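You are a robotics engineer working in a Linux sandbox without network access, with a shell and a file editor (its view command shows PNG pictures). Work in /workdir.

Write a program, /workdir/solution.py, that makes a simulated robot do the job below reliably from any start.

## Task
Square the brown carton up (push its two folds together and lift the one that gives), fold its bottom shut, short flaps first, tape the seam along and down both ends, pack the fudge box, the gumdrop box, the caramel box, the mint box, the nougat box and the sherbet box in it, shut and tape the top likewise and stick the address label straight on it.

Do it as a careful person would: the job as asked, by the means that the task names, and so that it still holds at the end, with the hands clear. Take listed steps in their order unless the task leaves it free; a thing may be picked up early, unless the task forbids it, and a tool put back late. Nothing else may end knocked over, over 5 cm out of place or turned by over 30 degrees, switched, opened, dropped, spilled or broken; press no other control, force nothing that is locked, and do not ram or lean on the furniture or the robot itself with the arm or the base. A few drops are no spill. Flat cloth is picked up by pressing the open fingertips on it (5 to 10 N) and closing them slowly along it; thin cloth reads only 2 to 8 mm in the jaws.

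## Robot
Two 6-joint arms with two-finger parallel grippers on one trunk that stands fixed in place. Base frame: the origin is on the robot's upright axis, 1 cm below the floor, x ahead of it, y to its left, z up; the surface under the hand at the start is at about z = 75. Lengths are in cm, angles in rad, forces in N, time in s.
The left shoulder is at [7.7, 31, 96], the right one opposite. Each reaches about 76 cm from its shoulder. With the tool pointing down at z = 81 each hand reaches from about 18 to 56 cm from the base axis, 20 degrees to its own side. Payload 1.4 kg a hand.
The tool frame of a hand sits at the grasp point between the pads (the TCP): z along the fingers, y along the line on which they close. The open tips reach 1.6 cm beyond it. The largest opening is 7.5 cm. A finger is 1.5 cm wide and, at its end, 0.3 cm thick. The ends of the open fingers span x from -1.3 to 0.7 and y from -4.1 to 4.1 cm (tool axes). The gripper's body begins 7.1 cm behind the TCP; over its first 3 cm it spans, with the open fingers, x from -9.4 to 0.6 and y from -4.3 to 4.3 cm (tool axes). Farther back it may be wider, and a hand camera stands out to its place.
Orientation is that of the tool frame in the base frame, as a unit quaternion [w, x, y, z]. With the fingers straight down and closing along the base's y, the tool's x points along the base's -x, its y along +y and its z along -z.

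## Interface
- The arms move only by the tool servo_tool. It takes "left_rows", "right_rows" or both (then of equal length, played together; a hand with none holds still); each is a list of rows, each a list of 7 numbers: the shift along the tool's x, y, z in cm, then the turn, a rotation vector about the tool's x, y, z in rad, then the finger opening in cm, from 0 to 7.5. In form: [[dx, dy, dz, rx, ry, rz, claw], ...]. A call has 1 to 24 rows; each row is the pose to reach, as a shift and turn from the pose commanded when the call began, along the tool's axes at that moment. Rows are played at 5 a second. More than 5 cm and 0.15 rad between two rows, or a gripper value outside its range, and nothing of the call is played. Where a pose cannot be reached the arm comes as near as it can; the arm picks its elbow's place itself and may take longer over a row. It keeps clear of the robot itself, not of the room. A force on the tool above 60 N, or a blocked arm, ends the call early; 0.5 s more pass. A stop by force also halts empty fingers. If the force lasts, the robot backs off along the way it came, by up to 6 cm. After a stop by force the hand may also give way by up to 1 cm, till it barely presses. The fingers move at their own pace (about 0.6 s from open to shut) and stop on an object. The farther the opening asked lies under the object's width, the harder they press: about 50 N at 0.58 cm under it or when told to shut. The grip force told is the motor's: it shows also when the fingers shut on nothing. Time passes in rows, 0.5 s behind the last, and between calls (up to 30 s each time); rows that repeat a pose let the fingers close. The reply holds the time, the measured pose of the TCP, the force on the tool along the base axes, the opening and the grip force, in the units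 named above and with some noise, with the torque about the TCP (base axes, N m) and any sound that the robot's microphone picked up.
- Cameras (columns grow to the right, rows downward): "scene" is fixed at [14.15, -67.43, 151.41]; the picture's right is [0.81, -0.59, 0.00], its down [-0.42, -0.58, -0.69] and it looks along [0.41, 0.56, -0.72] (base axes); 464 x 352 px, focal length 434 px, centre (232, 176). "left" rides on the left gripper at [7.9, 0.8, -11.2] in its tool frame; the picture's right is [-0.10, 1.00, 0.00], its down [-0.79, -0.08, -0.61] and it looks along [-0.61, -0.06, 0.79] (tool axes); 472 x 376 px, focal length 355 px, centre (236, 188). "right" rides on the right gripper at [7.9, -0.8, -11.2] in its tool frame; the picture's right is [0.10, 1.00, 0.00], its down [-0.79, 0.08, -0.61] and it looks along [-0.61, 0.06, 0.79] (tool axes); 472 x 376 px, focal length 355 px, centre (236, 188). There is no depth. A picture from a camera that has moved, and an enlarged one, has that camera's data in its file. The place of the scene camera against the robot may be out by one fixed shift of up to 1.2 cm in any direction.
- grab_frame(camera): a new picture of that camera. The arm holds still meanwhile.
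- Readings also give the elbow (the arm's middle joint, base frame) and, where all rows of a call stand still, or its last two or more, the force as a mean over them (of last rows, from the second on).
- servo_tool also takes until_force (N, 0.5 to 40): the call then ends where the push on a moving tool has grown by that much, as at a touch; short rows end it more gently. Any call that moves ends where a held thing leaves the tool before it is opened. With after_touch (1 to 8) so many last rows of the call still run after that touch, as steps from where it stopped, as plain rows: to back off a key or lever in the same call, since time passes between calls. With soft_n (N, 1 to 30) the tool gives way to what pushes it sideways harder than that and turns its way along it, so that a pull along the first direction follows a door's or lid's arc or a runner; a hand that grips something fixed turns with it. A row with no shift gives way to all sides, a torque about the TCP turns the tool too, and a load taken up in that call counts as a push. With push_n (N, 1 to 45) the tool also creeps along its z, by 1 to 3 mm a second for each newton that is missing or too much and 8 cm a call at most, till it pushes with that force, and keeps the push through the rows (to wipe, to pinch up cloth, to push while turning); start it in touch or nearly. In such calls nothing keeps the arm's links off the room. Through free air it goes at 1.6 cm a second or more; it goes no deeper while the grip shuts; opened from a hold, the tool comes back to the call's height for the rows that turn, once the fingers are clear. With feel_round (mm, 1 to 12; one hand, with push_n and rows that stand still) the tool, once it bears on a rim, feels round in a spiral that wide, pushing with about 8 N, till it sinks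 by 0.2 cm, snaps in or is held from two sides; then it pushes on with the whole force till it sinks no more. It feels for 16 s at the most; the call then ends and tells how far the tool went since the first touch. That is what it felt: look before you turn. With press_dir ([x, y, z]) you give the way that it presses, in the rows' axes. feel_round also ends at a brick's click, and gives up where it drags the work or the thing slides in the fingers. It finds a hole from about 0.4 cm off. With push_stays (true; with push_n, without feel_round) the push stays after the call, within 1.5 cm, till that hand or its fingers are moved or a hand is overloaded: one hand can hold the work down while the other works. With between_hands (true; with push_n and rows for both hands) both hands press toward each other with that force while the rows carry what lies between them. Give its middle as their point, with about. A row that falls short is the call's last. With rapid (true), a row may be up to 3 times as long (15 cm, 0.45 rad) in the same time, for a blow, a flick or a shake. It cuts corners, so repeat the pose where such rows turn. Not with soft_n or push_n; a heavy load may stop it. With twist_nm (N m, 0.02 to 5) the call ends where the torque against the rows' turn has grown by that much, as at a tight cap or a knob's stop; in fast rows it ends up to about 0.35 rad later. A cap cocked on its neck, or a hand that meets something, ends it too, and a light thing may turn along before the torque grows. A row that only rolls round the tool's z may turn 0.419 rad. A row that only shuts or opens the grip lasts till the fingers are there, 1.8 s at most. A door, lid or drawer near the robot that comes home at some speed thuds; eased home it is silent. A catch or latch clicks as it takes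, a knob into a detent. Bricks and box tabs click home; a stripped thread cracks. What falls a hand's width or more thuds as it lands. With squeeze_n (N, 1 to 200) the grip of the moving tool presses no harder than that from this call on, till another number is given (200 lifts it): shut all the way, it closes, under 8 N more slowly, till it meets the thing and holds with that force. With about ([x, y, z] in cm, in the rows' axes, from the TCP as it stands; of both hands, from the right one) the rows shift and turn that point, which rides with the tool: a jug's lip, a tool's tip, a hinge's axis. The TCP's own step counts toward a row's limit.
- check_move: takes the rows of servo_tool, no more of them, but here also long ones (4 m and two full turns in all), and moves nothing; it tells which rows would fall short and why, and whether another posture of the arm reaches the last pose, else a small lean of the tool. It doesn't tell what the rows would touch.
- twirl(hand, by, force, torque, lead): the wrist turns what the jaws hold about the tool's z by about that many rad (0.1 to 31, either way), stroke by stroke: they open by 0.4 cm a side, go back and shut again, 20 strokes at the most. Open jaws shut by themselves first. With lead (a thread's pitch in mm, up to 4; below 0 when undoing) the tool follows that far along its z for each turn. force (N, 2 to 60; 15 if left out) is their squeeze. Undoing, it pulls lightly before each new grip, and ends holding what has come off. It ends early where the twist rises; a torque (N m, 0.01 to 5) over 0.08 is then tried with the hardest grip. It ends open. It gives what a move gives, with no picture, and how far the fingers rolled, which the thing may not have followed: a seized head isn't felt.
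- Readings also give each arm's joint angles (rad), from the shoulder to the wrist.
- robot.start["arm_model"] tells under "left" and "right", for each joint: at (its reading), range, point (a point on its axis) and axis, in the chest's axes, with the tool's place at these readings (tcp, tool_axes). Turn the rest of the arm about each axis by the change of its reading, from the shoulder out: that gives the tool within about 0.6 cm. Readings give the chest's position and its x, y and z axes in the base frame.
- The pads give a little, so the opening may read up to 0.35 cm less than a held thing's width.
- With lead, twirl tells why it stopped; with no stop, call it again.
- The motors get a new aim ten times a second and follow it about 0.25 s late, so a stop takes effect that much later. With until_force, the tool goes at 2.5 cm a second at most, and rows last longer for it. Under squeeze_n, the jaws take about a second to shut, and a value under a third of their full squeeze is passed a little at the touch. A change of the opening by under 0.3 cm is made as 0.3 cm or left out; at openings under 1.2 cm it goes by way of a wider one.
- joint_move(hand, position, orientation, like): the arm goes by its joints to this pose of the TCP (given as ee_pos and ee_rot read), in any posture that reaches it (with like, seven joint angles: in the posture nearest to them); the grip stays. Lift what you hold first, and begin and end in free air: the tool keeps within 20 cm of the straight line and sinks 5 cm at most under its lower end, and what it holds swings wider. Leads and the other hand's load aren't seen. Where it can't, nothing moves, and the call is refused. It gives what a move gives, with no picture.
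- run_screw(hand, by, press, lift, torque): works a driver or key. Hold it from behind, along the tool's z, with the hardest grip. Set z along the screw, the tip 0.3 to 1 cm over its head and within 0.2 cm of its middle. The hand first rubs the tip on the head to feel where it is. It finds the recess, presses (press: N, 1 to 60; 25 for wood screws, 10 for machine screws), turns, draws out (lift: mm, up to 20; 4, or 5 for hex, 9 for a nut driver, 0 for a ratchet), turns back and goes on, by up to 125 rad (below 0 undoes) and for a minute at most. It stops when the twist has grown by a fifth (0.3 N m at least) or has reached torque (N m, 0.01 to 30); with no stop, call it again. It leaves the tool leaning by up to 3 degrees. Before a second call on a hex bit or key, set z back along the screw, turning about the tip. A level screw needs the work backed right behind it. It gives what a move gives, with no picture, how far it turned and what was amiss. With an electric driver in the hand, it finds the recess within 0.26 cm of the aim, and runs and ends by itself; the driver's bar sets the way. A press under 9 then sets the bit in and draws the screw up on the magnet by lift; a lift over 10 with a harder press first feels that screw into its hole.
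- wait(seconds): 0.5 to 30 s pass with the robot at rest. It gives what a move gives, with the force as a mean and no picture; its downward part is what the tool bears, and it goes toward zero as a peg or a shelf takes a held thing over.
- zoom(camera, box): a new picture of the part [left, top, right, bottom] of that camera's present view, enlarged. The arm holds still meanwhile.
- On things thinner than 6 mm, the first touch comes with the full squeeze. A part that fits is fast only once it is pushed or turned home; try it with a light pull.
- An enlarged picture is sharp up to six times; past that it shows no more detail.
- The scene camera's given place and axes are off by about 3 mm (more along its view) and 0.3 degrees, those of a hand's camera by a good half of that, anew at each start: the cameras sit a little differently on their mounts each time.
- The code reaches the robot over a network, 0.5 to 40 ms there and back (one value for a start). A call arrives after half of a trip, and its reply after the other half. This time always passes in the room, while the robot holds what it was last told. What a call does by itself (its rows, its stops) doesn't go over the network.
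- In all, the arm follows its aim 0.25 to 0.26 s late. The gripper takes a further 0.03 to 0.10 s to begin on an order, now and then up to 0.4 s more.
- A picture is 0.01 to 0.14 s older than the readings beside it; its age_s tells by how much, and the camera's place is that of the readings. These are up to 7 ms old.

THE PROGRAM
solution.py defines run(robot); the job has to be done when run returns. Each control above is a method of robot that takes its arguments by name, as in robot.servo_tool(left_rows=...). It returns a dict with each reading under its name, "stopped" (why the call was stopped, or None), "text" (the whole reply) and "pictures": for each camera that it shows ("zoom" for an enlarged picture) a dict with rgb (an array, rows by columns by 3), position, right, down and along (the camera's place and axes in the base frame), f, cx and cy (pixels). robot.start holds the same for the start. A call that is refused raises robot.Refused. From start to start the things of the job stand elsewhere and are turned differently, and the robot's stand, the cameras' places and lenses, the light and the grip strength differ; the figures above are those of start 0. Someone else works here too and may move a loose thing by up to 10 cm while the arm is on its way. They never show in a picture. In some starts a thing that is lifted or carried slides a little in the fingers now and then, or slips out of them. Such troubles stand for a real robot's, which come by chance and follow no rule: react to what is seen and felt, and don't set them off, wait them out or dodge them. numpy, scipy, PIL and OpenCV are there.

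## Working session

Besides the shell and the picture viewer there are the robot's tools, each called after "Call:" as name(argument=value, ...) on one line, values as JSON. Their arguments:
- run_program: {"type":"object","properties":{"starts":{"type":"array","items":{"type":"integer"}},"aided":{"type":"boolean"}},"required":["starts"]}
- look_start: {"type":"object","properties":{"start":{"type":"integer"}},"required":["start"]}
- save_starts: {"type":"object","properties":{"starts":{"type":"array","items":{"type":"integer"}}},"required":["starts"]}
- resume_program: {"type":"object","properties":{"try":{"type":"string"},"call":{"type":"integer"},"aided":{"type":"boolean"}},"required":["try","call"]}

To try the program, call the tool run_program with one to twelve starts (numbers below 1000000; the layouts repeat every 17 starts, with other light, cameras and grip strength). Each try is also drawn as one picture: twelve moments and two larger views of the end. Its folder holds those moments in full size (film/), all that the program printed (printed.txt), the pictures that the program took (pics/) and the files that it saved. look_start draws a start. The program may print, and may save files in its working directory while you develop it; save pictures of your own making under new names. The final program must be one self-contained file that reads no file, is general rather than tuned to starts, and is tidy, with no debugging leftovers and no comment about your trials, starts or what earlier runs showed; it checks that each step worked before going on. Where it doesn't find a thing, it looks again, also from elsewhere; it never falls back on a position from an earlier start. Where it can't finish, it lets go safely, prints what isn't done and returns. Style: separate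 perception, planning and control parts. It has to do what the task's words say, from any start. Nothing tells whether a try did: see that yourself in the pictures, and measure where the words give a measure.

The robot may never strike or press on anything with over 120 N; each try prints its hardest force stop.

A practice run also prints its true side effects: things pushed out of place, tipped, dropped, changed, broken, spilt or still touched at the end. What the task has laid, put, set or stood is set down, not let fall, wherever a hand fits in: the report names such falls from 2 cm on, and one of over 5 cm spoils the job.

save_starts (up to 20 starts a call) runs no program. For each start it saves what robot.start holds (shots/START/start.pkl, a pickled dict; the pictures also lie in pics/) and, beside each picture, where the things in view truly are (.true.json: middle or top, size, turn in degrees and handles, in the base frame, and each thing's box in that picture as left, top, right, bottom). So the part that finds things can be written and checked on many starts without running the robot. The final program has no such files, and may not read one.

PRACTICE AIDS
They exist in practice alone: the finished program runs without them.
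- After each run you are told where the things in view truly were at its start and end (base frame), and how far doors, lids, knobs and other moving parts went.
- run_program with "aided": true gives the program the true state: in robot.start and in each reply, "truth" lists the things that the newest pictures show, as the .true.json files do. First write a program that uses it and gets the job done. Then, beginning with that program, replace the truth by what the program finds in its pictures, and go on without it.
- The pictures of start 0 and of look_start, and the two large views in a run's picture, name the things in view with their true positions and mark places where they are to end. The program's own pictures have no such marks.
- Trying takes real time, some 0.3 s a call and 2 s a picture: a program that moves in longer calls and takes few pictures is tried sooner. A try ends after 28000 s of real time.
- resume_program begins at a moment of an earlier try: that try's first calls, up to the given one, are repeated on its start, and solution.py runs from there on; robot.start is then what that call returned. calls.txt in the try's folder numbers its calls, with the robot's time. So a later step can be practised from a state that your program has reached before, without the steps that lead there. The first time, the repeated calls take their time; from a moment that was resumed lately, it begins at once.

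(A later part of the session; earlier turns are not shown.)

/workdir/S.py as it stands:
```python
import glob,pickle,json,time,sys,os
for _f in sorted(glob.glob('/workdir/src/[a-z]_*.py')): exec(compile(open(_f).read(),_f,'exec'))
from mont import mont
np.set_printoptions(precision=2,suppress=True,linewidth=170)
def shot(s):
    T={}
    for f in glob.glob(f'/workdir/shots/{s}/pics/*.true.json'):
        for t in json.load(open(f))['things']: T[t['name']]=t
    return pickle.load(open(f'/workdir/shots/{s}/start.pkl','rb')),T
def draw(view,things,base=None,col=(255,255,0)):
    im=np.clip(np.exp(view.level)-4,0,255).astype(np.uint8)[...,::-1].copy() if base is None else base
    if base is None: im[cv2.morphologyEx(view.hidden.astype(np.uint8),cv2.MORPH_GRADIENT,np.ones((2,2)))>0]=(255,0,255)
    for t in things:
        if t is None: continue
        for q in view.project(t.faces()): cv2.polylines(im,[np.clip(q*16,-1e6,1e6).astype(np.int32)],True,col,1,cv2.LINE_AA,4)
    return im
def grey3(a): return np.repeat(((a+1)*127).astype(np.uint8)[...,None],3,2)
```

```bash
cd /workdir && echo '{}' > dev.json && cat src/h_control.py && ./show Worker
```

```text
# =============================================================================================
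# Control: driving the two arms
# =============================================================================================

class Hands:
    """Moves the tools to true poses; the arm models turn these into what the motors should read."""

    def __init__(self, robot):
        self.robot = robot
        self.reading = dict(robot.start)
        self.ideal = {hand: Arm(hand) for hand in HANDS}
        self.arm = dict(self.ideal)
        self.order = {hand: self.read_pose(hand) for hand in HANDS}
        self.sent = dict(self.order)
        self.sense = dict.fromkeys(HANDS, np.zeros(6))
        self.gap = dict.fromkeys(HANDS, OPEN)
        self.load = dict.fromkeys(HANDS)
        self.pinching = dict.fromkeys(HANDS, False)
        self.holding_down = dict.fromkeys(HANDS, False)
        self.adrift = set()

    def call(self, control, **arguments):
        try:
            reply = getattr(self.robot, control)(**arguments)
        except self.robot.Refused as refusal:
            raise Trouble(f'{control} was refused: {refusal}') from refusal
        self.reading.update(reply)
        return reply

    def read_pose(self, hand):
        w, x, y, z = self.reading[f'{hand}_ee_rot']
        return pose(self.reading[f'{hand}_ee_pos'], Rotation.from_quat([x, y, z, w]).as_matrix())

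    def joints(self, hand):
        return self.ideal[hand].solve(self.read_pose(hand))[0]

    def ordered_joints(self, hand):
        return self.ideal[hand].solve(self.order[hand])[0]

    def tool(self, hand):
        return self.arm[hand].tool(self.joints(hand))

    def fingertip(self, hand):
        return apply(self.tool(hand), FINGERTIP)

    def opening(self, hand):
        return self.reading[f'{hand}_finger_gap']

    def holds(self, hand):
        """Whether the fingers, told once more to shut, still meet something thick."""
        self.play({hand: [self.order[hand]] * 8})
        return self.opening(hand) > 1

    def busy(self, hand):
        return self.pinching[hand] or self.holding_down[hand]

    def balls(self, hand):
        """They cover the arm as it is and as it is aimed, since the robot keeps the aims of its arms apart."""
        middles, radii = self.arm[hand].balls(np.array([self.joints(hand), self.ordered_joints(hand)]), self.opening(hand), self.load[hand])
        return np.vstack(middles), np.tile(radii, 2)

    def pressing(self, hand, tool, force):
        return self.arm[hand].exerting(tool, (force, FINGERTIP))

    def wait(self, seconds):
        self.call('wait', seconds=seconds)

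    def move(self, step=3., turn=0.13, **goals):
        """Straight through the poses given for each hand, by at most `step` and `turn` a row."""
        corners = {hand: [self.order[hand]] for hand in goals}
        for hand, tools in goals.items():
            joints, margins = self.arm[hand].solve(np.reshape(tools, (-1, 4, 4)))
            if margins.min() < -0.15:
                raise Trouble(f'a pose is out of the {hand} arm\'s reach')
            corners[hand] += list(self.ideal[hand].tool(np.clip(joints, *JOINT_RANGE)))
        self.play(in_steps(corners, step, turn))

    def lower(self, hand, tool, heights):
        """Down by way of these heights over the pose, making up for what the hand strays; gives how high it stays."""
        trim = np.zeros(3)
        for goal in shift(z=heights) @ tool:
            self.move(**{hand: pose(trim) @ goal}, step=1.2)
            miss = place_of(goal - self.tool(hand))
            trim = np.clip(trim + miss, -1.5, 1.5)
        return -miss[2]

    def insist(self, **goals):
        """A move of open fingers. The robot stops it if card that was between both pads comes free; it then goes on."""
        try:
            self.move(**goals)
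        except Trouble as trouble:
            if 'left the tool' not in str(trouble):
                raise
            self.move(**goals)

    def play(self, paths, **options):
        aims = {}
        for hand, path in paths.items():
            aims[hand], self.sense[hand] = self.ideal[hand].leading(np.array([self.order[hand], *path]), self.sense[hand])
            aims[hand][0] = self.sent[hand]
        aims = in_steps(aims, 4.95, 0.148)
        count = len(next(iter(aims.values())))
        for batch in np.array_split(np.arange(count), -(-count // 24)):
            self.send({hand: [poses[index] for index in batch] for hand, poses in aims.items()}, **options)
        self.order.update({hand: path[-1] for hand, path in paths.items()})

    def send(self, aims, gaps=None, **options):
        reply = self.call('servo_tool', **options, **{f'{hand}_rows': self.rows(hand, aims[hand], gaps) for hand in aims})
        self.adrift.update(hand for hand in HANDS if reply['stopped'] or f'{hand} hand out of reach' in reply['text'])
        self.sent.update({hand: aims[hand][-1] for hand in aims})
        if reply['stopped']:
            for hand in aims:
                self.count_from(hand, self.read_pose(hand))
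            raise Trouble(f'a move was cut short ({reply["stopped"]})')

    def count_from(self, hand, order):
        self.order[hand], self.sent[hand], self.sense[hand] = order, order, np.zeros(6)

    def aim_anew(self, hand, order):
        """After a stop or a shortfall, the pose from which the robot counts its rows is not known. This sets it."""
        x, y, z, w = Rotation.from_matrix(order[:3, :3]).as_quat().tolist()
        self.count_from(hand, self.read_pose(hand))
        with contextlib.suppress(Trouble):
            if not self.call('joint_move', hand=hand, position=place_of(order).tolist(), orientation=[w, x, y, z])['stopped']:
                self.count_from(hand, order)
                self.adrift.remove(hand)

    def rows(self, hand, aims, gaps):
        start = self.sent[hand]
        return [[*apply(inverse(start), place_of(aim)).round(4).tolist(), *turn_between(start, aim).round(6).tolist(), float(gap)]
                for aim, gap in zip(aims, gaps or itertools.repeat(self.gap[hand]))]

    def grip(self, squeeze=200, **gaps):
        gaps = {hand: gap for hand, gap in gaps.items() if gap != self.gap[hand]}
        if gaps:
            self.gap.update(gaps)
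            self.play({hand: [self.order[hand]] for hand in gaps}, squeeze_n=squeeze)

    def grip_gently(self, hand, width):
        """Take hold of thin card of about this width; gives whether the fingers met it.

        The jaws close by steps of 0.3 cm, and a whole step into the card would crush it. So single steps are taken
        from ever narrower openings till one ends in a light squeeze, which is then kept up.
        """
        start = min(OPEN - 0.4, width + 0.8)
        while start > width - 0.6:
            self.gap[hand] = start
            self.send({hand: [self.sent[hand]] * 2}, gaps=[start + 0.4, start])
            start = min(start, self.opening(hand) + 0.02)
            self.grip(**{hand: self.opening(hand) - 0.21})
            force = self.reading[f'{hand}_finger_force']
            if force > GENTLE + 0.3:
                self.grip(GENTLE, **{hand: 0})
                return True
            start -= np.clip((GENTLE + 1 - force) / 38, 0.03, 0.1)
        return False

    def pinch(self, hand):
        self.pinching[hand] = True
        self.grip(**{hand: 0})

    def unpinch(self, hand, clear):
        self.grip(**{hand: PINCH_GAP})
        self.pinching[hand] = False
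        self.move(**{hand: clear}, step=2)

    def draw_back(self, hand, distance, way=None):
        """Along the fingers or the given way, as far as the arm can."""
        tool = self.tool(hand)
        tools = pose(np.outer(np.linspace(0, distance, 9), -tool[:3, 2] if way is None else unit(way))) @ tool
        self.move(**{hand: tools[max(0, np.cumprod(self.arm[hand].solve(tools)[1] > -0.02).sum() - 1)]}, step=2)

    def travel(self, hand, goal, room, step=4.5):
        """To a tool pose or a posture, round whatever is in the room."""
        arm = self.arm[hand]
        if goal.ndim == 2:
            goal, margin = arm.solve(goal)
            if margin < -0.03:
                raise Trouble(f'a goal is out of the {hand} arm\'s reach')
        if hand in self.adrift:
            self.aim_anew(hand, self.read_pose(hand))
        start, goal = np.clip([self.ordered_joints(hand), goal], *JOINT_RANGE)
        if np.abs(goal - start).max() < 0.003:
            return
        room = replace(room, balls=self.balls(OTHER[hand]))
        poses = self.ideal[hand].tool(plan_route(arm, start, goal, room, self.opening(hand), self.load[hand]))
        path = [poses[0]]
        for before, after in zip(poses, poses[1:]):
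            if norm(place_of(after) - place_of(path[-1])) > step or norm(turn_between(path[-1], after)) > 0.032 * step:
                path.append(before)
        self.play({hand: path[1:] + [poses[-1]]})
        miss = norm(place_of(poses[-1] - self.read_pose(hand)))
        if miss > 2.5 and self.load[hand] is None:
            self.adrift.add(hand)
        if hand in self.adrift:
            if miss > 4:
                raise Trouble(f'the {hand} arm fell short of its goal')
            self.aim_anew(hand, poses[-1])


# j_job.py
class Worker:
    """What all steps share: the workplace, the hands and eyes, and ways to try a thing again."""

    def __init__(self, robot):
        self.place = Workplace()
        self.hands = Hands(robot)
        self.eyes = Eyes(self.hands, self.place)
        self.spot = self.packing_spot = self.top_spot = None
        self.tried = collections.Counter()

    def room(self, *without):
        return room_of(self.place, *without)

    def room_for(self, hand, *without):
        """The room with the other arm in it, if that has to stay where it is."""
        other = OTHER[hand]
        return replace(self.room(*without), balls=self.hands.balls(other) if self.hands.busy(other) else ())

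    def give_way(self, hand, tools):
        """Take an idle hand out of the way of the other one's poses."""
        hands = self.hands
        if not hands.busy(hand) and Room(0, balls=hands.balls(hand)).apart(*hands.arm[OTHER[hand]].swept(tools)).min() < 6:
            hands.travel(hand, ASIDE[hand], self.room())

    def until(self, done, act, look=lambda: None, tries=3):
        """Act and look until the check is met; after trouble, let go and begin again from what is then seen."""
        trouble = None
        for _ in range(tries):
            if done():
                return
            try:
                act()
            except Trouble as caught:
                trouble = caught
                print(f'Trying again: {trouble}')
                self.let_go()
            look()
        if not done():
            raise trouble or Trouble('it did not work in several tries')

    def shape(self, done, act, tries=3, **spread):
        """The same for work on the carton; `spread` tells which of its measures may turn out otherwise."""
        seen = [self.place.carton]
        self.until(lambda: done(self.place.carton), act,
                   lambda: seen.append(self.eyes.look_at_carton(or_else=seen[-1:], **spread)), tries)

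    def persist(self, act):
        """The same for an action that checks itself; gives its result."""
        results = []
        self.until(lambda: results, lambda: results.append(act()))
        return results[0]

    def let_go(self, which=HANDS):
        """Stop pushing, open the fingers and draw the hands back. A hand that still carries something keeps it."""
        hands = self.hands
        for hand in which:
            if hands.load[hand] is None:
                with contextlib.suppress(Trouble):
                    hands.move(**{hand: hands.tool(hand)})
                    if hands.opening(hand) > 0.1 or hands.pinching[hand]:
                        hands.grip(**{hand: min(OPEN, hands.opening(hand) + 3)})
                    hands.draw_back(hand, 6, UP - 2 * hands.tool(hand)[:3, 2])
                hands.pinching[hand] = hands.holding_down[hand] = False

    def hold_down(self, hand, tool, force, gap, height):
        """Come down from the height, and keep pressing at this pose."""
        hands = self.hands
        hands.grip(**{hand: gap})
        hands.travel(hand, shift(z=height) @ tool, self.room())
        hands.move(**{hand: shift(z=height - 0.5) @ tool})
        tool = pose(place_of(tool - hands.tool(hand)) * [1, 1, 0]) @ tool
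        hands.holding_down[hand] = True
        hands.move(**{hand: [hands.pressing(hand, shift(z=part * height) @ tool, -share * force * UP)
                             for part, share in ((0.5, 0), (0, 0.4), (0, 1))]}, step=1)

    def lift_off(self, hand, height):
        """Stop holding something down."""
        hands, tool = self.hands, self.hands.tool(hand)
        if hands.holding_down[hand]:
            hands.move(**{hand: tool}, step=2)
            hands.draw_back(hand, height, UP - 0.4 * tool[:3, 2])
            hands.holding_down[hand] = False

    def nudge(self, hand, goal, tools):
        """Push a thing to its goal, as planned; gives that goal."""
        hands = self.hands
        hands.travel(OTHER[hand], REST[OTHER[hand]], self.room())
        hands.grip(**{hand: 0})
        hands.travel(hand, tools[0], self.room())
        hands.lower(hand, tools[1], [2.5, 0])
        hands.move(**{hand: tools[2:]}, step=0.8)
        return goal

    def survey(self):
        self.eyes.survey()
        self.spot, self.top_spot = (plan_closing_spot(self.hands.arm, self.place, upright) for upright in (False, True))
        self.packing_spot = plan_packing_spot(self.hands.arm, self.place)

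    def clear_hands(self):
        for hand in HANDS:
            self.hands.travel(hand, REST[hand], self.room())
```

```bash
cd /workdir && cat src/f_planning.py
```

```text
# =============================================================================================
# Planning: postures and routes that keep clear of things
# =============================================================================================

ATTITUDES = pose(axes=Rotation.random(24000, random_state=1).as_matrix())
ATTITUDES = ATTITUDES[ATTITUDES[:, 2, 2] < 0.1]         # the fingers never need to point up


@dataclass(frozen=True)
class Room:
    """What an arm has to keep clear of. Only the fingers may touch what is `grasped`."""
    table: float
    blocks: tuple = ()
    grasped: tuple = ()
    balls: tuple = ()

    def plus(self, blocks=(), grasped=(), spare=0.):
        grown = tuple(Block(block.frame, block.half + spare) for block in blocks)
        return replace(self, blocks=self.blocks + grown, grasped=self.grasped + tuple(grasped))

    def clearances(self, middles, radii):
        """For each ball."""
        distance = np.minimum.reduce([middles[..., 2] - self.table, PEDESTAL.distance(middles) - 1.8, TRUNK.distance(middles)])
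        for block in self.blocks:
            distance = np.minimum(distance, block.distance(middles))
        unfingered = np.s_[..., :-2 * len(FINGER_BALLS)]
        for block in self.grasped:
            distance[unfingered] = np.minimum(distance, block.distance(middles))[unfingered]
        return np.minimum(distance - radii, (self.apart(middles, radii) - 2.5) / 2 if self.balls else np.inf)

    def apart(self, middles, radii):
        """For each ball, how far it is from the other arm."""
        return (cdist(middles.reshape(-1, 3), self.balls[0]) - self.balls[1]).min(-1).reshape(middles.shape[:-1]) - radii


def rate_paths(arm, paths, rooms, gap, touching=2, load=None):
    """Comfort of each path of tool poses: its joint margin, or less where it passes close to a thing.

    `rooms` is one room, or one for each pose. The last `touching` balls of the fingers may touch.
    """
    joints, margins = arm.solve(paths)
    comfort = np.minimum(margins.min(-1), 0.35)
    comfort[np.abs(np.diff(joints, axis=-2, prepend=joints[:, :1])).max((-1, -2)) > 2] = -1
    for index in range(paths.shape[1]):
        room = rooms[index] if isinstance(rooms, list) else rooms
        alive = comfort > 0
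        if not alive.any():
            break
        clearances = room.clearances(*arm.balls(joints[alive, index], gap, load))[:, :-touching or None]
        comfort[alive] = np.minimum(comfort[alive], 0.15 + 0.2 * clearances.min(-1))
    return np.where(comfort > 0, comfort, -np.inf)


def best_of(comfort, what):
    if not np.isfinite(comfort).any():
        raise NoWay(f'there is no way to {what}')
    return int(np.argmax(comfort))


def plan_route(arm, start, goal, room, gap, load):
    """Joint postures from start to goal that keep 3 cm clear, less only near ends that are closer."""
    ends = np.array([start, goal])
    end_places = place_of(arm.tool(ends))
    end_clearances = room.clearances(*arm.balls(ends, gap, load))

    def slack(corners):
        parts = (1 - np.cos(np.linspace(0, np.pi, 22)))[:, None] / 2
        joints = corners[:, :-1, None] + parts * np.diff(corners, axis=1)[:, :, None]
        tool, (shoulder, _, _, root, _) = arm.chain(joints)
        away = norm(place_of(tool)[..., None, :] - end_places)
        wanted = np.minimum(3, (end_clearances - 0.3 + 0.2 * away[..., None]).min(-2))
        wanted = np.minimum(wanted, 1 + 0.2 * away.min(-1, keepdims=True))
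        ahead = ((root - shoulder) * unit(shoulder - place_of(arm.base))).sum(-1) - 6
        return np.minimum((room.clearances(*arm.balls(joints, gap, load)) - wanted).min(-1), ahead).min((1, 2))

    dice = np.random.default_rng(0)
    best = np.linspace(start, goal, 4)
    best_slack = slack(best[None])[0]
    for attempt, spread in enumerate(np.linspace(0.15, 1, 24)):
        if best_slack >= 0:
            break
        if attempt % 3 == 2:
            middles = best[1:3] + dice.normal(0, 0.1, (40, 2, 6))
        else:
            parts = dice.uniform([[0], [0.6]], [[0.4], [1]], (40, 2, 1))
            lift = dice.uniform(0, 1.5 * spread, (40, 1, 1)) * [0, -0.6, -0.4, 0.3, 0, 0]
            middles = start + parts * (goal - start) + lift + dice.normal(0, 0.4 * spread, (40, 2, 6))
        middles = np.clip(middles, JOINT_RANGE[0] + [0.5, 0.6, 0.5, 0.1, 0.1, 0.1], JOINT_RANGE[1] - [0.5, *[0.1] * 5])
        corners = np.concatenate([np.tile(start, (40, 1, 1)), middles, np.tile(goal, (40, 1, 1))], 1)
        slacks = slack(corners)
        index = np.argmax(100 * np.minimum(slacks, 0) - norm(np.diff(corners, axis=1)).sum(1))
        if slacks[index] > best_slack:
            best, best_slack = corners[index], slacks[index]
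    if best_slack < -1:
        raise Trouble('no clear route for the arm')
    return np.vstack([np.linspace(first, second, int(np.abs(second - first).max() / 0.01) + 2)
                      for first, second in zip(best, best[1:])])


def viewpoints(hand, arm, target, distances, room, steepness=45):
    """Postures from which the hand's camera looks past the fingertips at the target."""
    camera = hand_camera(hand)
    sight = ATTITUDES[:, :3, :3] @ camera[:3, :3] @ unit([0, -0.2, 1])
    steep = sight[:, 2] < -sin(steepness)
    ranges = np.random.default_rng(0).uniform(*distances, (steep.sum(), 1))
    tools = pose(target - sight[steep] * ranges, ATTITUDES[steep, :3, :3]) @ pose(-place_of(camera))
    joints, margins = arm.solve(tools)
    joints = joints[(margins > 0.12) & (np.abs(joints[:, 0]) < 1.3) & (joints[:, 1] > -0.3)]
    return joints[room.clearances(*arm.balls(joints, OPEN)).min(-1) > 3.5]


def spread_out(choices, start):
    """One posture from each set, all as unlike as can be, in an order that is short to travel."""
    chosen = [start]
    for joints in choices:
        if len(joints):
            chosen.append(joints[norm((joints[:, None] - chosen) * [1, 1, 1, 1, 1, 0.5]).min(1).argmax()])
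    tour, left = chosen[:1], chosen[1:]
    while left:
        tour.append(left.pop(int(np.argmin(norm(left - tour[-1])))))
    return tour[1:]


def room_of(place, *without):
    return Room(place.table, tuple(block for thing in place.things(*without) for block in thing.blocks()))


def plan_stroke(arm, points, rooms, pointing, gap=0., steadiness=3.):
    """Poses that lead the fingertip through the points, each clear of its room, with little turning."""
    attitudes = ATTITUDES[ATTITUDES[:, :3, 2] @ unit(pointing) > 0.1]
    stages = []
    for point, room in zip(points, rooms):
        joints, margins = arm.solve(fingertip_at(point, attitudes))
        index = np.flatnonzero(margins > 0.04)
        clearance = room.clearances(*arm.balls(joints[index], gap))[:, :-2].min(-1, initial=0.8)
        index, clearance = index[clearance > -0.8], clearance[clearance > -0.8]
        if not len(index):
            raise Trouble('the fingertip cannot get to where it has to push')
        worth = 4 * np.minimum(margins[index], 0.3) + 2 * clearance + 4 * np.minimum(clearance, 0) + 0.7 * attitudes[index, :3, 2] @ unit(pointing)
        best = np.argsort(-worth)[:900]
        stages.append((joints[index[best]], worth[best]))
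    total, steps = stages[0][1], []
    for (before, _), (after, worth) in zip(stages, stages[1:]):
        options = total[:, None] - steadiness * cdist(before, after, 'sqeuclidean')
        total = options.max(0) + worth
        steps.append(options.argmax(0))
    picks = [total.argmax()]
    for step in steps[::-1]:
        picks.append(step[picks[-1]])
    return arm.tool(np.array([joints[pick] for (joints, _), pick in zip(stages, picks[::-1])]))


def plan_touch(arm, frames, rooms, force, quality=tip_grip, least=0.):
    """Poses in which a shut fingertip rides with the frames and can exert the force at their origin.

    The force is given in the frames' axes; the touch has at least the given quality.
    """
    worth = quality(ATTITUDES, force)
    paths = np.array(frames) @ fingertip_at(np.zeros(3), ATTITUDES[worth > least])[:, None]
    comfort = rate_paths(arm, paths, rooms, 0, 4)
    alive = np.isfinite(comfort)
    aims = arm.straining(paths[alive], (frames[0][:3, :3] @ force, FINGERTIP))
    strain = joint_margin(aims).min(1) + 0.05
    if isinstance(rooms, Room) and rooms.balls:
        strain = np.minimum(strain, 0.1 * rooms.apart(*arm.balls(aims[:, 0], 0)).min(1) - 0.1)
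    comfort[alive] = np.where(strain > 0, np.minimum(comfort[alive], strain), -np.inf)
    return paths[best_of(comfort + (np.minimum(worth, 0.1) + 0.1 * worth)[worth > least], 'put a fingertip there')]


def plan_hold(arm, point, room, force, height, least=0.):
    """The pose in which a shut fingertip presses down on the point, after it has come down from the height."""
    return plan_touch(arm, [pose(point), pose(point + height * UP)], room, -force * UP, least=least)[0]
```

```bash
cd /workdir && ./show Arm.swept label_pinch peeling Label Eyes.look_at_laid_label find_laid_label best_views Eyes.glance Eyes.look tip_glide tip_grip 2>&1 | head -170; ls runs | tail -15
```

```text
# g_plans.py
def label_pinch(face, tilt, slant, flip):
    """The tool with a label's end between its pads, bent up by the tilt."""
    tip = fingertip_at(vec(0, -1.6 * sin(slant), 0), rot_z(slant) @ rot_y(90) @ rot_z(90 + flip))
    return face @ shift(Label.LENGTH / 2 - LABEL_FREE) @ rot_y(tilt) @ tip
# g_plans.py
def peeling(label, pinch, heights):
    """The pinch at these heights over a label, whose far end stays in place until it hangs free."""
    ahead = LABEL_FREE - np.sqrt(LABEL_FREE ** 2 - np.minimum(heights, 0.65 * LABEL_FREE) ** 2)
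    return pose(label.way(ahead, 0, heights)) @ pinch
# c_things.py
class Label(Thing):
    """The label, with x along it away from the end that overhangs its feeder. That end may be bent up."""
    height: float = 7.5
    bent: float = 0.
    LENGTH, WIDTH = 11.4, 7.6

    face = property(lambda self: self.frame @ shift(z=self.height))

    def blocks(self):
        """The feeder, and the label on it."""
        return [Block(self.frame @ shift(2.6, 0, self.height / 2), vec(5.9, 6, self.height / 2)),
                Block(self.face, vec(self.LENGTH / 2, self.WIDTH / 2, 0.5))]

    def faces(self):
        halves = self.face @ shift(self.LENGTH / 4), self.face @ rot_y(self.bent) @ shift(-self.LENGTH / 4)
        return apply(np.stack(np.broadcast_arrays(*halves), -3), rectangle(self.LENGTH / 2, self.WIDTH))
# e_find.py
def find_laid_label(expected, views):
    return fit_seed(expected, dict(x=1.2, y=1.2, yaw=6, bent=0.1 + expected.bent / 3), views,
                    lambda view: like_paper(view, expected))[0]
# e_find.py
def best_views(thing, views, most=5):
    """The views that show the thing whole and largest."""
    corners = thing.faces().reshape(-1, 3)

    def worth(view):
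        pixels = view.project(corners)
        share = (view.shows(pixels) & ~view.sample(view.hidden, pixels)).mean()
        return (share - 0.55) * min(10., view.focal / norm(place_of(view.frame) - thing.place))

    return [view for view in sorted(views, key=worth)[::-1][:most] if worth(view) > 0]
# b_arm.py
def tip_glide(attitude, way):
    """Above 0 if it touches with its smooth outside, or its smooth edge on the camera's side."""
    edge, side, end = np.moveaxis(unit(way) @ attitude[..., :3, :3], -1, 0)
    return np.minimum(np.maximum(edge - 0.78, np.abs(side) - 0.92), end - 0.22)
# b_arm.py
def tip_grip(attitude, way):
    """Above 0 if a fingertip that presses this way touches with its rubber end."""
    edge, side, end = np.moveaxis(unit(way) @ attitude[..., :3, :3], -1, 0)
    return np.where(end > 0, 1 - np.hypot(edge / np.where(edge > 0, 0.64, 0.45), side / 0.9), -1)
107_start104
107_start12
107_start3
108_start106
108_start119
108_start120
108_start124
108_start126
108_start127
108_start128
108_start130
108_start131
108_start132
108_start133
108_start134
```

```bash
cd /workdir && cat src/i_eyes.py; grep -n "def swept" -A6 src/b_arm.py
```

```text
# =============================================================================================
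# Control: taking pictures, and keeping track of the things
# =============================================================================================

class Eyes:
    """Points the cameras, and enters what they find in the workplace."""

    def __init__(self, hands, place):
        self.hands, self.place = hands, place
        self.calibration = Calibration()
        self.overview = None
        self.doubted = []       # things as they were believed to lie when a picture spoke against it
        self.fallen = []        # things as they are guessed to lie after they slipped out of a hand

    def shoot(self, camera, box=None):
        hands = self.hands
        if box is None:
            picture = hands.call('grab_frame', camera=camera)['pictures'][camera]
        else:
            picture = hands.call('zoom', camera=camera, box=[int(side) for side in box])['pictures']['zoom']
        return Shot(camera, picture, {hand: hands.joints(hand) for hand in HANDS},
                    {hand: hands.opening(hand) for hand in HANDS}, dict(hands.load))

    def view(self, camera, box=None):
        return self.calibration.view(self.shoot(camera, box))

    def close_up(self, point, size):
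        """The scene camera's view of about so many cm round a point."""
        whole = self.overview
        half = whole.size / 2 * min(1., whole.focal * size / norm(point - place_of(whole.frame)) / whole.size[1])
        middle = np.clip(whole.project(point), half, whole.size - half)
        return self.view('scene', [*(middle - half), *(middle + half)])

    def tour(self, hand, targets, distances, room):
        hands, shots = self.hands, []
        room = replace(room, balls=hands.balls(OTHER[hand]))
        for joints in spread_out([viewpoints(hand, hands.arm[hand], target, distances, room) for target in targets],
                                 hands.joints(hand)):
            with contextlib.suppress(Trouble):
                hands.travel(hand, joints, room)
                shots.append(self.shoot(hand))
        return shots

    def glance(self, hand, target, distances, unlike=(), steepness=35, side=None):
        """Views of the target from a handy posture: one, or none if there is no way.

        If it can, the camera keeps away from the views `unlike`, and on the given `side` of the target.
        """
        hands, room = self.hands, room_of(self.place)
        if hands.busy(hand) or hands.load[hand] is not None:
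            return []
        arm, (middles, radii) = hands.arm[hand], hands.balls(OTHER[hand])
        room = replace(room, balls=(middles, radii - 3.5 * hands.busy(OTHER[hand])))
        joints = viewpoints(hand, arm, target, distances, room, steepness)
        if not len(joints):
            return []
        cost = norm((joints - hands.joints(hand)) * [1.5, 1, 1, 1, 1, 0.7])
        sights = unit(place_of(arm.tool(joints) @ hand_camera(hand)) - target)
        if side is not None:
            cost += 8 * norm(sights - unit(side))
        for view in unlike:
            cost += 6 * ramp(norm(sights - unit(place_of(view.frame) - target)), 0.6, 0)
        middles, radii = arm.balls(joints, 0)
        scene_line = np.linspace(target, place_of(self.overview.frame), 20)
        cost += 3 * ramp((cdist(middles.reshape(-1, 3), scene_line).min(1).reshape(-1, len(radii)) - radii).min(1), 16, 0)
        for index in np.argsort(cost)[:3]:
            with contextlib.suppress(Trouble):
                hands.travel(hand, joints[index], room)
                return [self.view(hand)]
        return []

    def survey(self):
        """Calibrate the arms and cameras on the flat carton, then find everything else."""
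        hands, place, calibration = self.hands, self.place, self.calibration
        for hand in HANDS:
            hands.travel(hand, REST[hand], Room(84))
        hands.grip(left=0, right=0)
        carton = self.find_carton_roughly()
        room = Room(carton.table + 7, (Block(shift(carton.x + 54, 0, 100), vec(30, 100, 60)),))
        width, height = self.overview.size
        shots = [self.shoot('scene', [left * width, top * height, (left + 0.6) * width, (top + 0.6) * height])
                 for left, top in zip(*grid([0, 0.4], [0, 0.4]))]
        sides = []
        for hand in HANDS:
            side = SIDE[hand]
            corners = [(17, 10), (17, -10), (-17, 10), (-17, -10), (17, 10), (17, -10), (-10, 0), (10, 0), (0, 0)]
            shots += self.tour(hand, [carton.point(side * along, across, 0) for along, across in corners], (25, 45), room)
            beside = [(-7, 34), (12, 34), (20, 18)]
            sides += self.tour(hand, [carton.place + [ahead, -side * out, 0] for ahead, out in beside], (33, 48), room)
            hands.travel(hand, REST[hand], room)
        place.carton, miss = calibration.fit(shots, carton)
        if miss > 0.25:
            raise Trouble('the cameras do not agree on where the carton lies')
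        hands.arm = {hand: calibration.arm(hand) for hand in HANDS}
        views = [calibration.view(shot) for shot in shots + sides]
        for ahead, out in ((0, 30), (20, 25), (-10, 40), (10, 50)):
            missing = self.find_things(views)
            for hand in {'left' if name in BOXES else 'right' for name in missing}:
                targets = [carton.place + [ahead + step, -SIDE[hand] * out, 0] for step in (-8, 8)]
                views += [calibration.view(shot) for shot in self.tour(hand, targets, (30, 55), room)]
            if not missing:
                return self.find_furniture(views)
        raise Trouble('not found: ' + ', '.join(missing))

    def find_carton_roughly(self):
        self.overview = self.view('scene')
        carton = find_flat_carton(self.overview, 75)
        for hand, side in itertools.product(HANDS, (-10, 10, -25)):
            if not carton:
                for shot in self.tour(hand, [vec(42, side, 75)], (48, 62), Room(88)):
                    carton = find_flat_carton(self.calibration.view(shot), 75)
                self.hands.travel(hand, REST[hand], Room(88))
        if not carton:
            raise Trouble('not found: the carton')
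        return carton

    def find_things(self, views):
        """Look for what is not found yet; gives the names of what is still missing."""
        place, (x, y, table) = self.place, self.place.carton.place
        place.gun = place.gun or find_gun(Gun(x - 13, y - 40, table, 0), 21, 60, views)
        place.label = place.label or find_label(Label(x + 20, y - 28, table, 0), 18, views)
        for name in sorted(set(BOXES) - set(place.boxes), key=PLAINEST_FIRST.index):
            box = find_box(name, Box(x + 5, y + 25, table, 0), 36, views, place.things())
            if box:
                place.boxes[name] = box
        found = {'tape gun': place.gun, 'label': place.label, **dict.fromkeys(BOXES), **place.boxes}
        return [name for name, thing in found.items() if not thing]

    def find_furniture(self, views):
        place, middle = self.place, self.place.carton.place
        place.edges = [find_edge(middle + 10 * X, 90, np.arange(30, 80, 0.7), 50, views),
                       find_edge(middle + 10 * X, -90, np.arange(40, 80, 0.7), 50, views),
                       find_edge(middle, 180, np.arange(13, 30, 0.7), 90, views)]
        front = find_edge(middle + 6 * Y, 180, -np.arange(16, 45, 0.7), 40, views)
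        place.board = Board(front.x, front.y, front.table, front.yaw + 180)

    def look_at_carton(self, hands=HANDS, or_else=(), **spread):
        """Fit the carton anew; `spread` tells by how much its place and angles may differ from the belief.

        If the belief does not fit, the states `or_else` are tried as well.
        """
        belief, views = self.place.carton, []
        middle = belief.faces().reshape(-1, 3).mean(0)
        for wider in (1, 2, 4):
            for hand in hands:
                views += self.glance(hand, middle, np.add((34, 50), 2 * wider), views)
            sightings = [sight_carton(view) for view in views[-4:] + [self.close_up(middle, 44 + 6 * wider)]]
            for expected in (belief, *or_else):
                carton = fit_carton(expected, carton_spread(expected, spread, wider), sightings)
                if carton:
                    self.place.carton = carton
                    return carton
        raise Trouble('the carton is not as it should be')

    def look_for(self, thing, find, hands, height):
        """Find a thing again from two sides. If it is not where it was, search farther afield, with idle arms out of the way."""
        middle, views = thing.faces().reshape(-1, 3).mean(0), []
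        for reach, distances in ((4, (18, 30)), (13, (28, 45)), (26, (38, 58)))[thing in self.fallen:]:
            for hand in HANDS:
                if reach > 10 and hand not in hands and not self.hands.busy(hand):
                    self.hands.travel(hand, REST[hand], room_of(self.place))
            for hand in hands:
                views += self.glance(hand, middle, np.add(distances, height), views, steepness=30)
            found = find(reach, [view.beside(self.place.carton) for view in views + [self.close_up(middle, 20 + height + 2 * reach)]])
            if found:
                return found
        raise Trouble(f'the {type(thing).__name__.lower()} is not to be seen')

    def look_at_box(self, name):
        place, box = self.place, self.place.boxes[name]
        place.boxes[name] = self.look_for(box, lambda reach, views: find_box(name, box, reach, views, place.things(box)),
                                          HANDS if box.y < 5 else ('left', 'left'), 0)
        return place.boxes[name]

    def check_boxes(self):
        """Look over the boxes on the table, and find again those that do not show where they were."""
        boxes = self.place.boxes
        middle = np.mean([box.place for box in boxes.values()], 0)
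        views = self.glance('left', middle, (38, 55), steepness=55) + [self.close_up(middle, 55)]
        for name, box in list(boxes.items()):
            seen = [agreement(box, Sighting(view, like_box(view, name, box.place))) for view in views]
            matches = [match for match, visible in seen if visible > 0.5]
            if box in self.fallen or max(matches, default=1) < 0.6:
                with contextlib.suppress(Trouble):
                    self.look_at_box(name)

    def look_at_gun(self):
        gun = self.place.gun
        self.place.gun = self.look_for(gun, lambda reach, views: find_gun(gun, 1.4 * reach, 60 if reach < 10 else 180, views),
                                       ('right', 'right'), 10)
        return self.place.gun

    def look_at_label(self):
        label = self.place.label
        self.place.label = self.look_for(label, lambda reach, views: find_label(label, reach, views), ('right', 'right'), 5)
        return self.place.label

    def look_at_laid_label(self, expected):
        middle, views = place_of(expected.face), [self.view('right')] if self.hands.pinching['right'] else []
        for _ in range(2):
            views += self.glance('left', middle, (19, 34), views, steepness=25)
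            label = find_laid_label(expected, views + [self.close_up(middle, 26)])
            if label:
                return label
        raise Trouble('the label is not on the carton')

    def look_at_rolled_carton(self, standing):
        """Its outline is much the same on its side as bottom up, so the tape has to tell which it is."""
        carton = self.look_at_carton(or_else=[standing], x=3, y=3, yaw=6)
        top = carton.point(0, 0, standing.top)
        views = [*(view for hand in HANDS for view in self.glance(hand, top, (25, 45))), self.close_up(top, 36)]
        if carton.lying == stands_bottom_up(carton, views):
            self.place.carton = carton.rolled()
            self.look_at_carton()

    def look_at_tape(self):
        """Whether tape shows wherever the seam's line can be seen. As glare can hide it, a gap is looked at from more sides."""
        carton = self.place.carton
        views = [self.close_up(carton.point(0, 0, carton.top - 3), 36)]
        for rise in (0.7, 1.2, 0.5):
            for hand in HANDS:
                end = SIDE[hand]
                views += self.glance(hand, carton.point(8 * end, 0, carton.top), (25, 42), views[1:], 15, carton.way(end, 0, rise))
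            depths = tape_depths(carton, views)
            print('   tape', np.round(depths * 100))
            if not (depths < 0.08).any():
                return True
        return False

    def still_there(self, view, thing, likeness):
        """Whether the view, as far as it can tell, shows the thing in its place. A doubt that a search did not bear out is dropped."""
        match, visible = agreement(thing, Sighting(view, likeness(view)))
        if match > 0.6 or visible < 0.2 or any(norm(thing.place - other.place) < 1 for other in self.doubted):
            return True
        self.doubted.append(thing)
        return False


123:    def swept(self, tools, gap=0., load=None):
124-        """The balls of all these tool poses together."""
125-        middles, radii = self.balls(self.solve(np.reshape(tools, (-1, 4, 4)))[0], gap, load)
126-        return middles.reshape(-1, 3), np.tile(radii, len(middles))
127-
128-    def straining(self, tool, *forces):
129-        """The joint angles to aim at so that the soft arm, stopped at `tool`, exerts each (force, tool point)."""
```

```bash
cd /workdir && ./show fit_seed agreement Sighting like_paper fit_thing 2>&1 | head -120; cat tmp/lv.py; cat tmp/lb2.py
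```

```text
# e_find.py
def fit_seed(seed, spread, views, likeness):
    """Fit a roughly found thing; gives it and its score, or None if the pictures do not bear it out."""
    sightings = [Sighting(view, likeness(view)) for view in best_views(seed, views)]
    if not sightings:
        return None, 0
    thing, score = search(seed, spread, sightings)
    thing = refine(thing, {name: 3 if name == 'yaw' else sigma / 3 for name, sigma in spread.items()}, sightings)
    if np.median([agreement(thing, sighting)[0] for sighting in sightings]) < 0.7:
        return None, 0
    return thing, score
# d_vision.py
def agreement(thing, sighting):
    """The share of the thing's visible outline that looks like it, and the share of it that is visible."""
    view, corners = sighting.view, thing.faces().reshape(-1, 3)
    pixels = np.clip(view.project(corners), -view.size, 2 * view.size)
    spots = np.stack(grid(*np.linspace(pixels.min(0), pixels.max(0), 40).T), -1)
    spots = spots[beyond_outline(apply(inverse(view.frame), thing.faces()), view.rays(spots)) < 0]
    likeness = view.sample(sighting.likeness, spots) * view.shows(spots)
    return (likeness > 0).sum() / max(1, (likeness != 0).sum()), (likeness != 0).sum() / max(1, len(spots))
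# d_vision.py
class Sighting:
    """What one view says about one thing.

    `likeness` gives for each pixel how much it looks like the thing: from -1, over 0 where the
    picture cannot tell, to 1.
    """

    def __init__(self, view, likeness):
        self.view = view
        self.likeness = np.where(view.hidden, np.maximum(likeness, 0), likeness).astype(np.float32)

    def attend(self, points, slack):
        """Prepare to score guesses that lie within `slack` of the points."""
        view = self.view
        self.density = view.focal / norm(points.mean(0) - place_of(view.frame))
        pixels = view.project(points)
        low = np.clip(pixels.min(0) - slack * self.density, 0, view.size - 1)
        high = np.clip(pixels.max(0) + slack * self.density, low + 1, view.size)
        step = max(1., np.sqrt(np.prod(high - low) / 1500))
        spots = np.stack(grid(np.arange(low[0], high[0], step), np.arange(low[1], high[1], step)), -1)
        spots += np.random.default_rng(0).uniform(-0.5, 0.5, spots.shape) * step
        self.rays = view.rays(spots)
        self.gains = view.sample(cv2.GaussianBlur(self.likeness, (0, 0), step / 4), spots) * (step / self.density) ** 2
        slopes = [cv2.Sobel(view.level, cv2.CV_32F, *order, scale=1 / 8) for order in ((1, 0), (0, 1))]
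        reach = max(1, int(0.2 * self.density))
        self.edges = np.stack([cv2.GaussianBlur(
            cv2.dilate(ramp(np.abs(slopes[0] * np.float32(cos(angle)) + slopes[1] * np.float32(sin(angle))).max(-1),
                            0.015, 0.06) * ~view.hidden, np.ones((2 * reach + 1,) * 2)), (0, 0), reach)
            for angle in range(0, 180, 30)]) - 0.3 * ~view.hidden

    def score(self, faces):
        """For each guess: the area of likeness that it covers, and the length of edges that it explains."""
        seen = apply(inverse(self.view.frame), faces)
        area = (beyond_outline(seen, self.rays) < 0) @ self.gains
        starts = seen.reshape(len(seen), -1, 1, 3)
        runs = np.roll(seen, -1, -2).reshape(starts.shape) - starts
        points = starts + runs * np.linspace(0.1, 0.9, 5)[:, None]
        pixels = self.view.pixels(points)
        ways = pixels[:, :, 3:4] - pixels[:, :, 2:3]
        bins = np.rint(np.arctan2(ways[..., 0], -ways[..., 1]) * 6 / np.pi).astype(int) % 6
        index = np.clip(np.rint(pixels), 0, self.view.size - 1).astype(int)
        shown = self.view.shows(pixels) & ~covered(seen, points.reshape(len(seen), -1, 3)).reshape(pixels.shape[:-1])
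        length = (self.edges[bins, index[..., 1], index[..., 0]] * shown * norm(ways)).sum((1, 2)) / self.density
        return area + 0.3 * length

    def contour(self, near=None, most=250):
        """Rays along the border of what looks like the thing, where nothing hides it."""
        inside = (self.likeness > 0).astype(np.uint8)
        inside = cv2.morphologyEx(inside, cv2.MORPH_OPEN, np.ones((3, 3)))
        border = (inside > cv2.erode(inside, np.ones((3, 3)))) & (cv2.erode(self.likeness, np.ones((5, 5))) < -0.4)
        pixels = np.argwhere(border & ~self.view.hidden)[:, ::-1]
        smooth = cv2.GaussianBlur(self.likeness, (0, 0), 1.)
        slope = np.stack([self.view.sample(cv2.Sobel(smooth, cv2.CV_32F, *order, scale=1 / 8), pixels)
                          for order in ((1, 0), (0, 1))], -1)
        depth = np.clip(self.view.sample(smooth, pixels) / (norm(slope) + 1e-6), -2, 2)
        rays = self.view.rays(pixels - depth[:, None] * unit(slope))
        if near is not None:
            faces, slack = near
            seen = apply(inverse(self.view.frame), faces)
            rays = rays[np.abs(beyond_outline(seen, rays)) * norm(seen).mean() < slack]
        return rays[::len(rays) // most + 1]
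# e_find.py
def like_paper(view, label):
    light = cv2.morphologyEx(view.level.min(-1), cv2.MORPH_CLOSE, np.ones((5, 5)))
    spots = view.project(label.point(*grid(np.arange(-5, 6), np.arange(-3, 4), label.height)))
    white = np.percentile(view.sample(light, spots), 85)
    return 2 * ramp(light, white - 0.3, white - 0.05) * ramp(norm(view.tint), 0.35, 0.2) - 1
from S import *
import S,sys
d=restore(sys.argv[1]); e=d['a'][0]; t=d['truth'].get('address label'); print(e, t and (apply(d['G'],t['centre']),t['yaw']+90))
ag=S.agreement; T=[]
def a(th,s):
    r=ag(th,s); v=s.view; im=np.clip(np.exp(v.level)-4,0,255).astype(np.uint8)[...,::-1].copy(); lk=np.dstack([(127+127*s.likeness).astype(np.uint8)]*3).copy()
    for f in th.faces(): cv2.polylines(lk,[np.rint(v.project(f)).astype(np.int32)],True,(0,0,255),1)
    c=v.project(place_of(th.face)); h=10*v.focal/norm(place_of(v.frame)-place_of(th.face)); M=np.array([[100/h,0,100-c[0]*100/h],[0,100/h,100-c[1]*100/h]])
    o=np.vstack([cv2.warpAffine(x,M,(200,200)) for x in (im,lk)]); cv2.putText(o,'%.2f %.2f'%r,(3,215),0,.45,(0,255,0)); T.append(o); return r
S.agreement=a; hv=[]
for sh in d['shots']:
    v=d['cal'].view(sh)
    if sh.camera!='scene': hv.append(v); continue
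    del T[:]; print(find_laid_label(e,hv+[v]))
cv2.imwrite('tmp/m.png',np.hstack(T[:6]))
"""replay box looks with the present code; prints the bad ones: lb2.py RUN.."""
from S import *
import S,glob,sys
from multiprocessing import Pool
def one(p):
    d=restore(p)
    if d['name']!='look_at_box': return
    n=d['a'][0]; t=d['truth'].get(n+' box')
    if not t or t['tilt']>5 or t['centre'][2]<70: return
    P=d['before']; box=P.boxes[n]; shots=d['shots']; k=0; b=None; hv=[]; sc=[]
    fs=S.fit_seed
    def f(*a):
        r=fs(*a); sc.append(round(float(r[1]),2)); return r
    S.fit_seed=f
    for sh in shots:
        v=d['cal'].view(sh)
        if sh.camera!='scene': hv.append(v); continue
        b=find_box(n,box,(4,13,26)[k],[w.beside(P.carton) for w in hv+[v]],P.things(box)); k+=1
        if b: break
    S.fit_seed=fs
    if b is None: return p,n,None,sc
    return p,n,np.r_[apply(inverse(b.middle)@d['G'],t['centre']),wrap(b.yaw-t['yaw']-90,180),b.size[0]/t['size'][1]-1,b.size[2]/t['size'][2]-1],sc,b.place[:2].round(),len(hv)
if __name__=='__main__':
    R=[r for r in Pool(2).map(one,sorted(sum((glob.glob(f'runs/{a}*/look*.pkl') for a in sys.argv[1:]),[]))) if r]
    E=np.array([r[2] for r in R if r[2] is not None]); print(len(R),'looks; rms',np.sqrt((E**2).mean(0)).round(2),'median',np.median(np.abs(E),0).round(2))
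    for r in R:
        if r[2] is None or (np.abs(r[2])>[.7,.6,.5,7,.1,.15]).any(): print(r[0][5:-4],r[1],None if r[2] is None else r[2].round(1),*r[3:])
```

```bash
cd /workdir && sed -n '/^#19/,$p' runs/108_start131/log.txt | grep -v "let_go\|draw_back\|sync" | cut -c1-220 | head -60
```

```text
#19 tape the top @1057 4s
  1062 see(44.8,-6.1,-40) c90 N90 R97 F90 L90 | T(44.8,-6.0,-40) t0 c88 bt90 ft90 lt90 rt90
   1067 label (49.0,-52.5,-6.8) b0 (array([ 48.4, -52.1,  81.9]), -6.0, [81.7, 81.8])
   1072 . take_label:6 | r tip 29.9 -35.2 7.1 lag 0.2 0.1 0.1 F -1 -0 1 g4.0/0
   1074 . take_label:8 | r tip 31.9 -33.8 16.7 lag 0.1 -0.1 0.0 F 2 1 -2 g0.0/52
   1076 . lay_label:6 | r tip -3.8 -4.3 11.3 lag 0.1 0.1 0.1 F -0 -3 1 g0.0/51
   1081 label (42.2,-9.0,-39.6) b15 (array([42.5, -9. , 85.9]), -39.0, [84.7, 86.6])
   1084 . hold_down:5 | l tip 4.4 -3.8 13.8 lag -0.2 -0.0 0.1 F 3 1 2 g0.0/38 | r tip -3.8 -4.3 11.4 lag 0.1 0.0 0.0 F 0 -1 1 g0.0/51
   1085 . hold_down:8 | l tip 3.6 -3.8 10.1 lag -2.8 0.8 -4.9 F -2 2 11 g0.0/37 | r tip -3.8 -4.3 11.3 lag 0.1 0.0 0.1 F 1 -1 0 g0.0/51
   [1086] right hand out of reach, approached as far as the arm can: row 12 (row 12: the arm would meet the other arm; short by 0.8 cm and 0.0 rad)
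   1086 . stick_label:10 | l tip 3.6 -3.9 10.1 lag -2.8 0.9 -4.9 F -0 0 10 g0.0/38 | r tip -7.2 -4.3 12.7 lag -0.6 -0.0 3.7 F 1 -1 0 g1.4/0
   1087 . lift_off:4 | l tip 3.8 -4.0 10.5 lag -0.1 0.1 -0.4 F -3 -0 -2 g0.0/38
   1096 label (42.1,-8.9,-38.6) b-0 (array([42.4, -8.8, 84.9]), -39.0, [84.7, 84.7])
   1099 . rub_label_on:11 | l tip -6.4 -4.1 12.3 lag 0.1 0.0 -0.1 F -0 0 -2 g0.0/38
   1101 . rub_label_on:11 | l tip -6.4 -2.7 12.1 lag 0.1 0.1 0.1 F -2 3 -1 g0.0/38
   1103 . rub_label_on:11 | l tip -6.3 -5.7 12.1 lag 0.1 0.1 0.1 F 1 -1 0 g0.0/37
   1105 . rub_label_on:11 | l tip -6.4 -1.3 12.2 lag -0.0 0.2 -0.0 F 1 -1 -2 g0.0/37
   1107 . rub_label_on:11 | l tip -6.3 -7.3 12.4 lag 0.1 0.2 -0.2 F -2 3 1 g0.0/38
   1111 label (38.6,-12.4,-36.1) b-0 (array([24.5, 10.7, 84.9]), -78.0, [84.7, 84.7])
  1126 see(28.1,11.3,-79) c91 N90 R181 F90 L184 | T(28.3,11.3,-80) t0 c88 bt90 ft90 lt90 rt90
FAILED stick the label on 1126 Trouble('the label is askew') label:3081 < run:3268
   1127 end T(28.3,11.3,-80) t0 c88 bt90 ft90 lt90 rt90
```

```bash
cd /workdir; ls runs/108_start119 | grep -v "look\|mark"; grep -i -h "label" runs/108_start119/*.txt | grep -v "^ " | cut -c1-600 | tail -5
```

```text
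calls.txt
dbg0510.png
dbg0525.png
dbg0543.png
dbg0565.png
dbg0567.png
dbg0569.png
dbg0571.png
dbg0573.png
dbg0575.png
dbg0577.png
dbg0579.png
dbg0581.png
dbg0583.png
dbg0610.png
dbg0612.png
dbg0614.png
dbg0616.png
dbg0618.png
dbg0620.png
dbg0622.png
dbg0624.png
dbg0626.png
dbg0628.png
dbg1107.png
dbg1123.png
dbg1141.png
dbg1230.png
film
film.png
log.txt
pics
plays.pkl
printed.txt
solution.py
END  T(47.2,-6.6,-37) t0 c89 bt90 lt92 label [-0.4 -3.5  5.3] 0.5 [85.4, 85.5] gun (array([-0.1,  0.4,  0. ]), 1.0)
END  T(47.2,-6.6,-37) t0 c89 bt90 lt92 label [-0.4 -3.5  5.3] 0.5 [85.4, 85.5] gun (array([-0.1,  0.4,  0. ]), 1.0)
```

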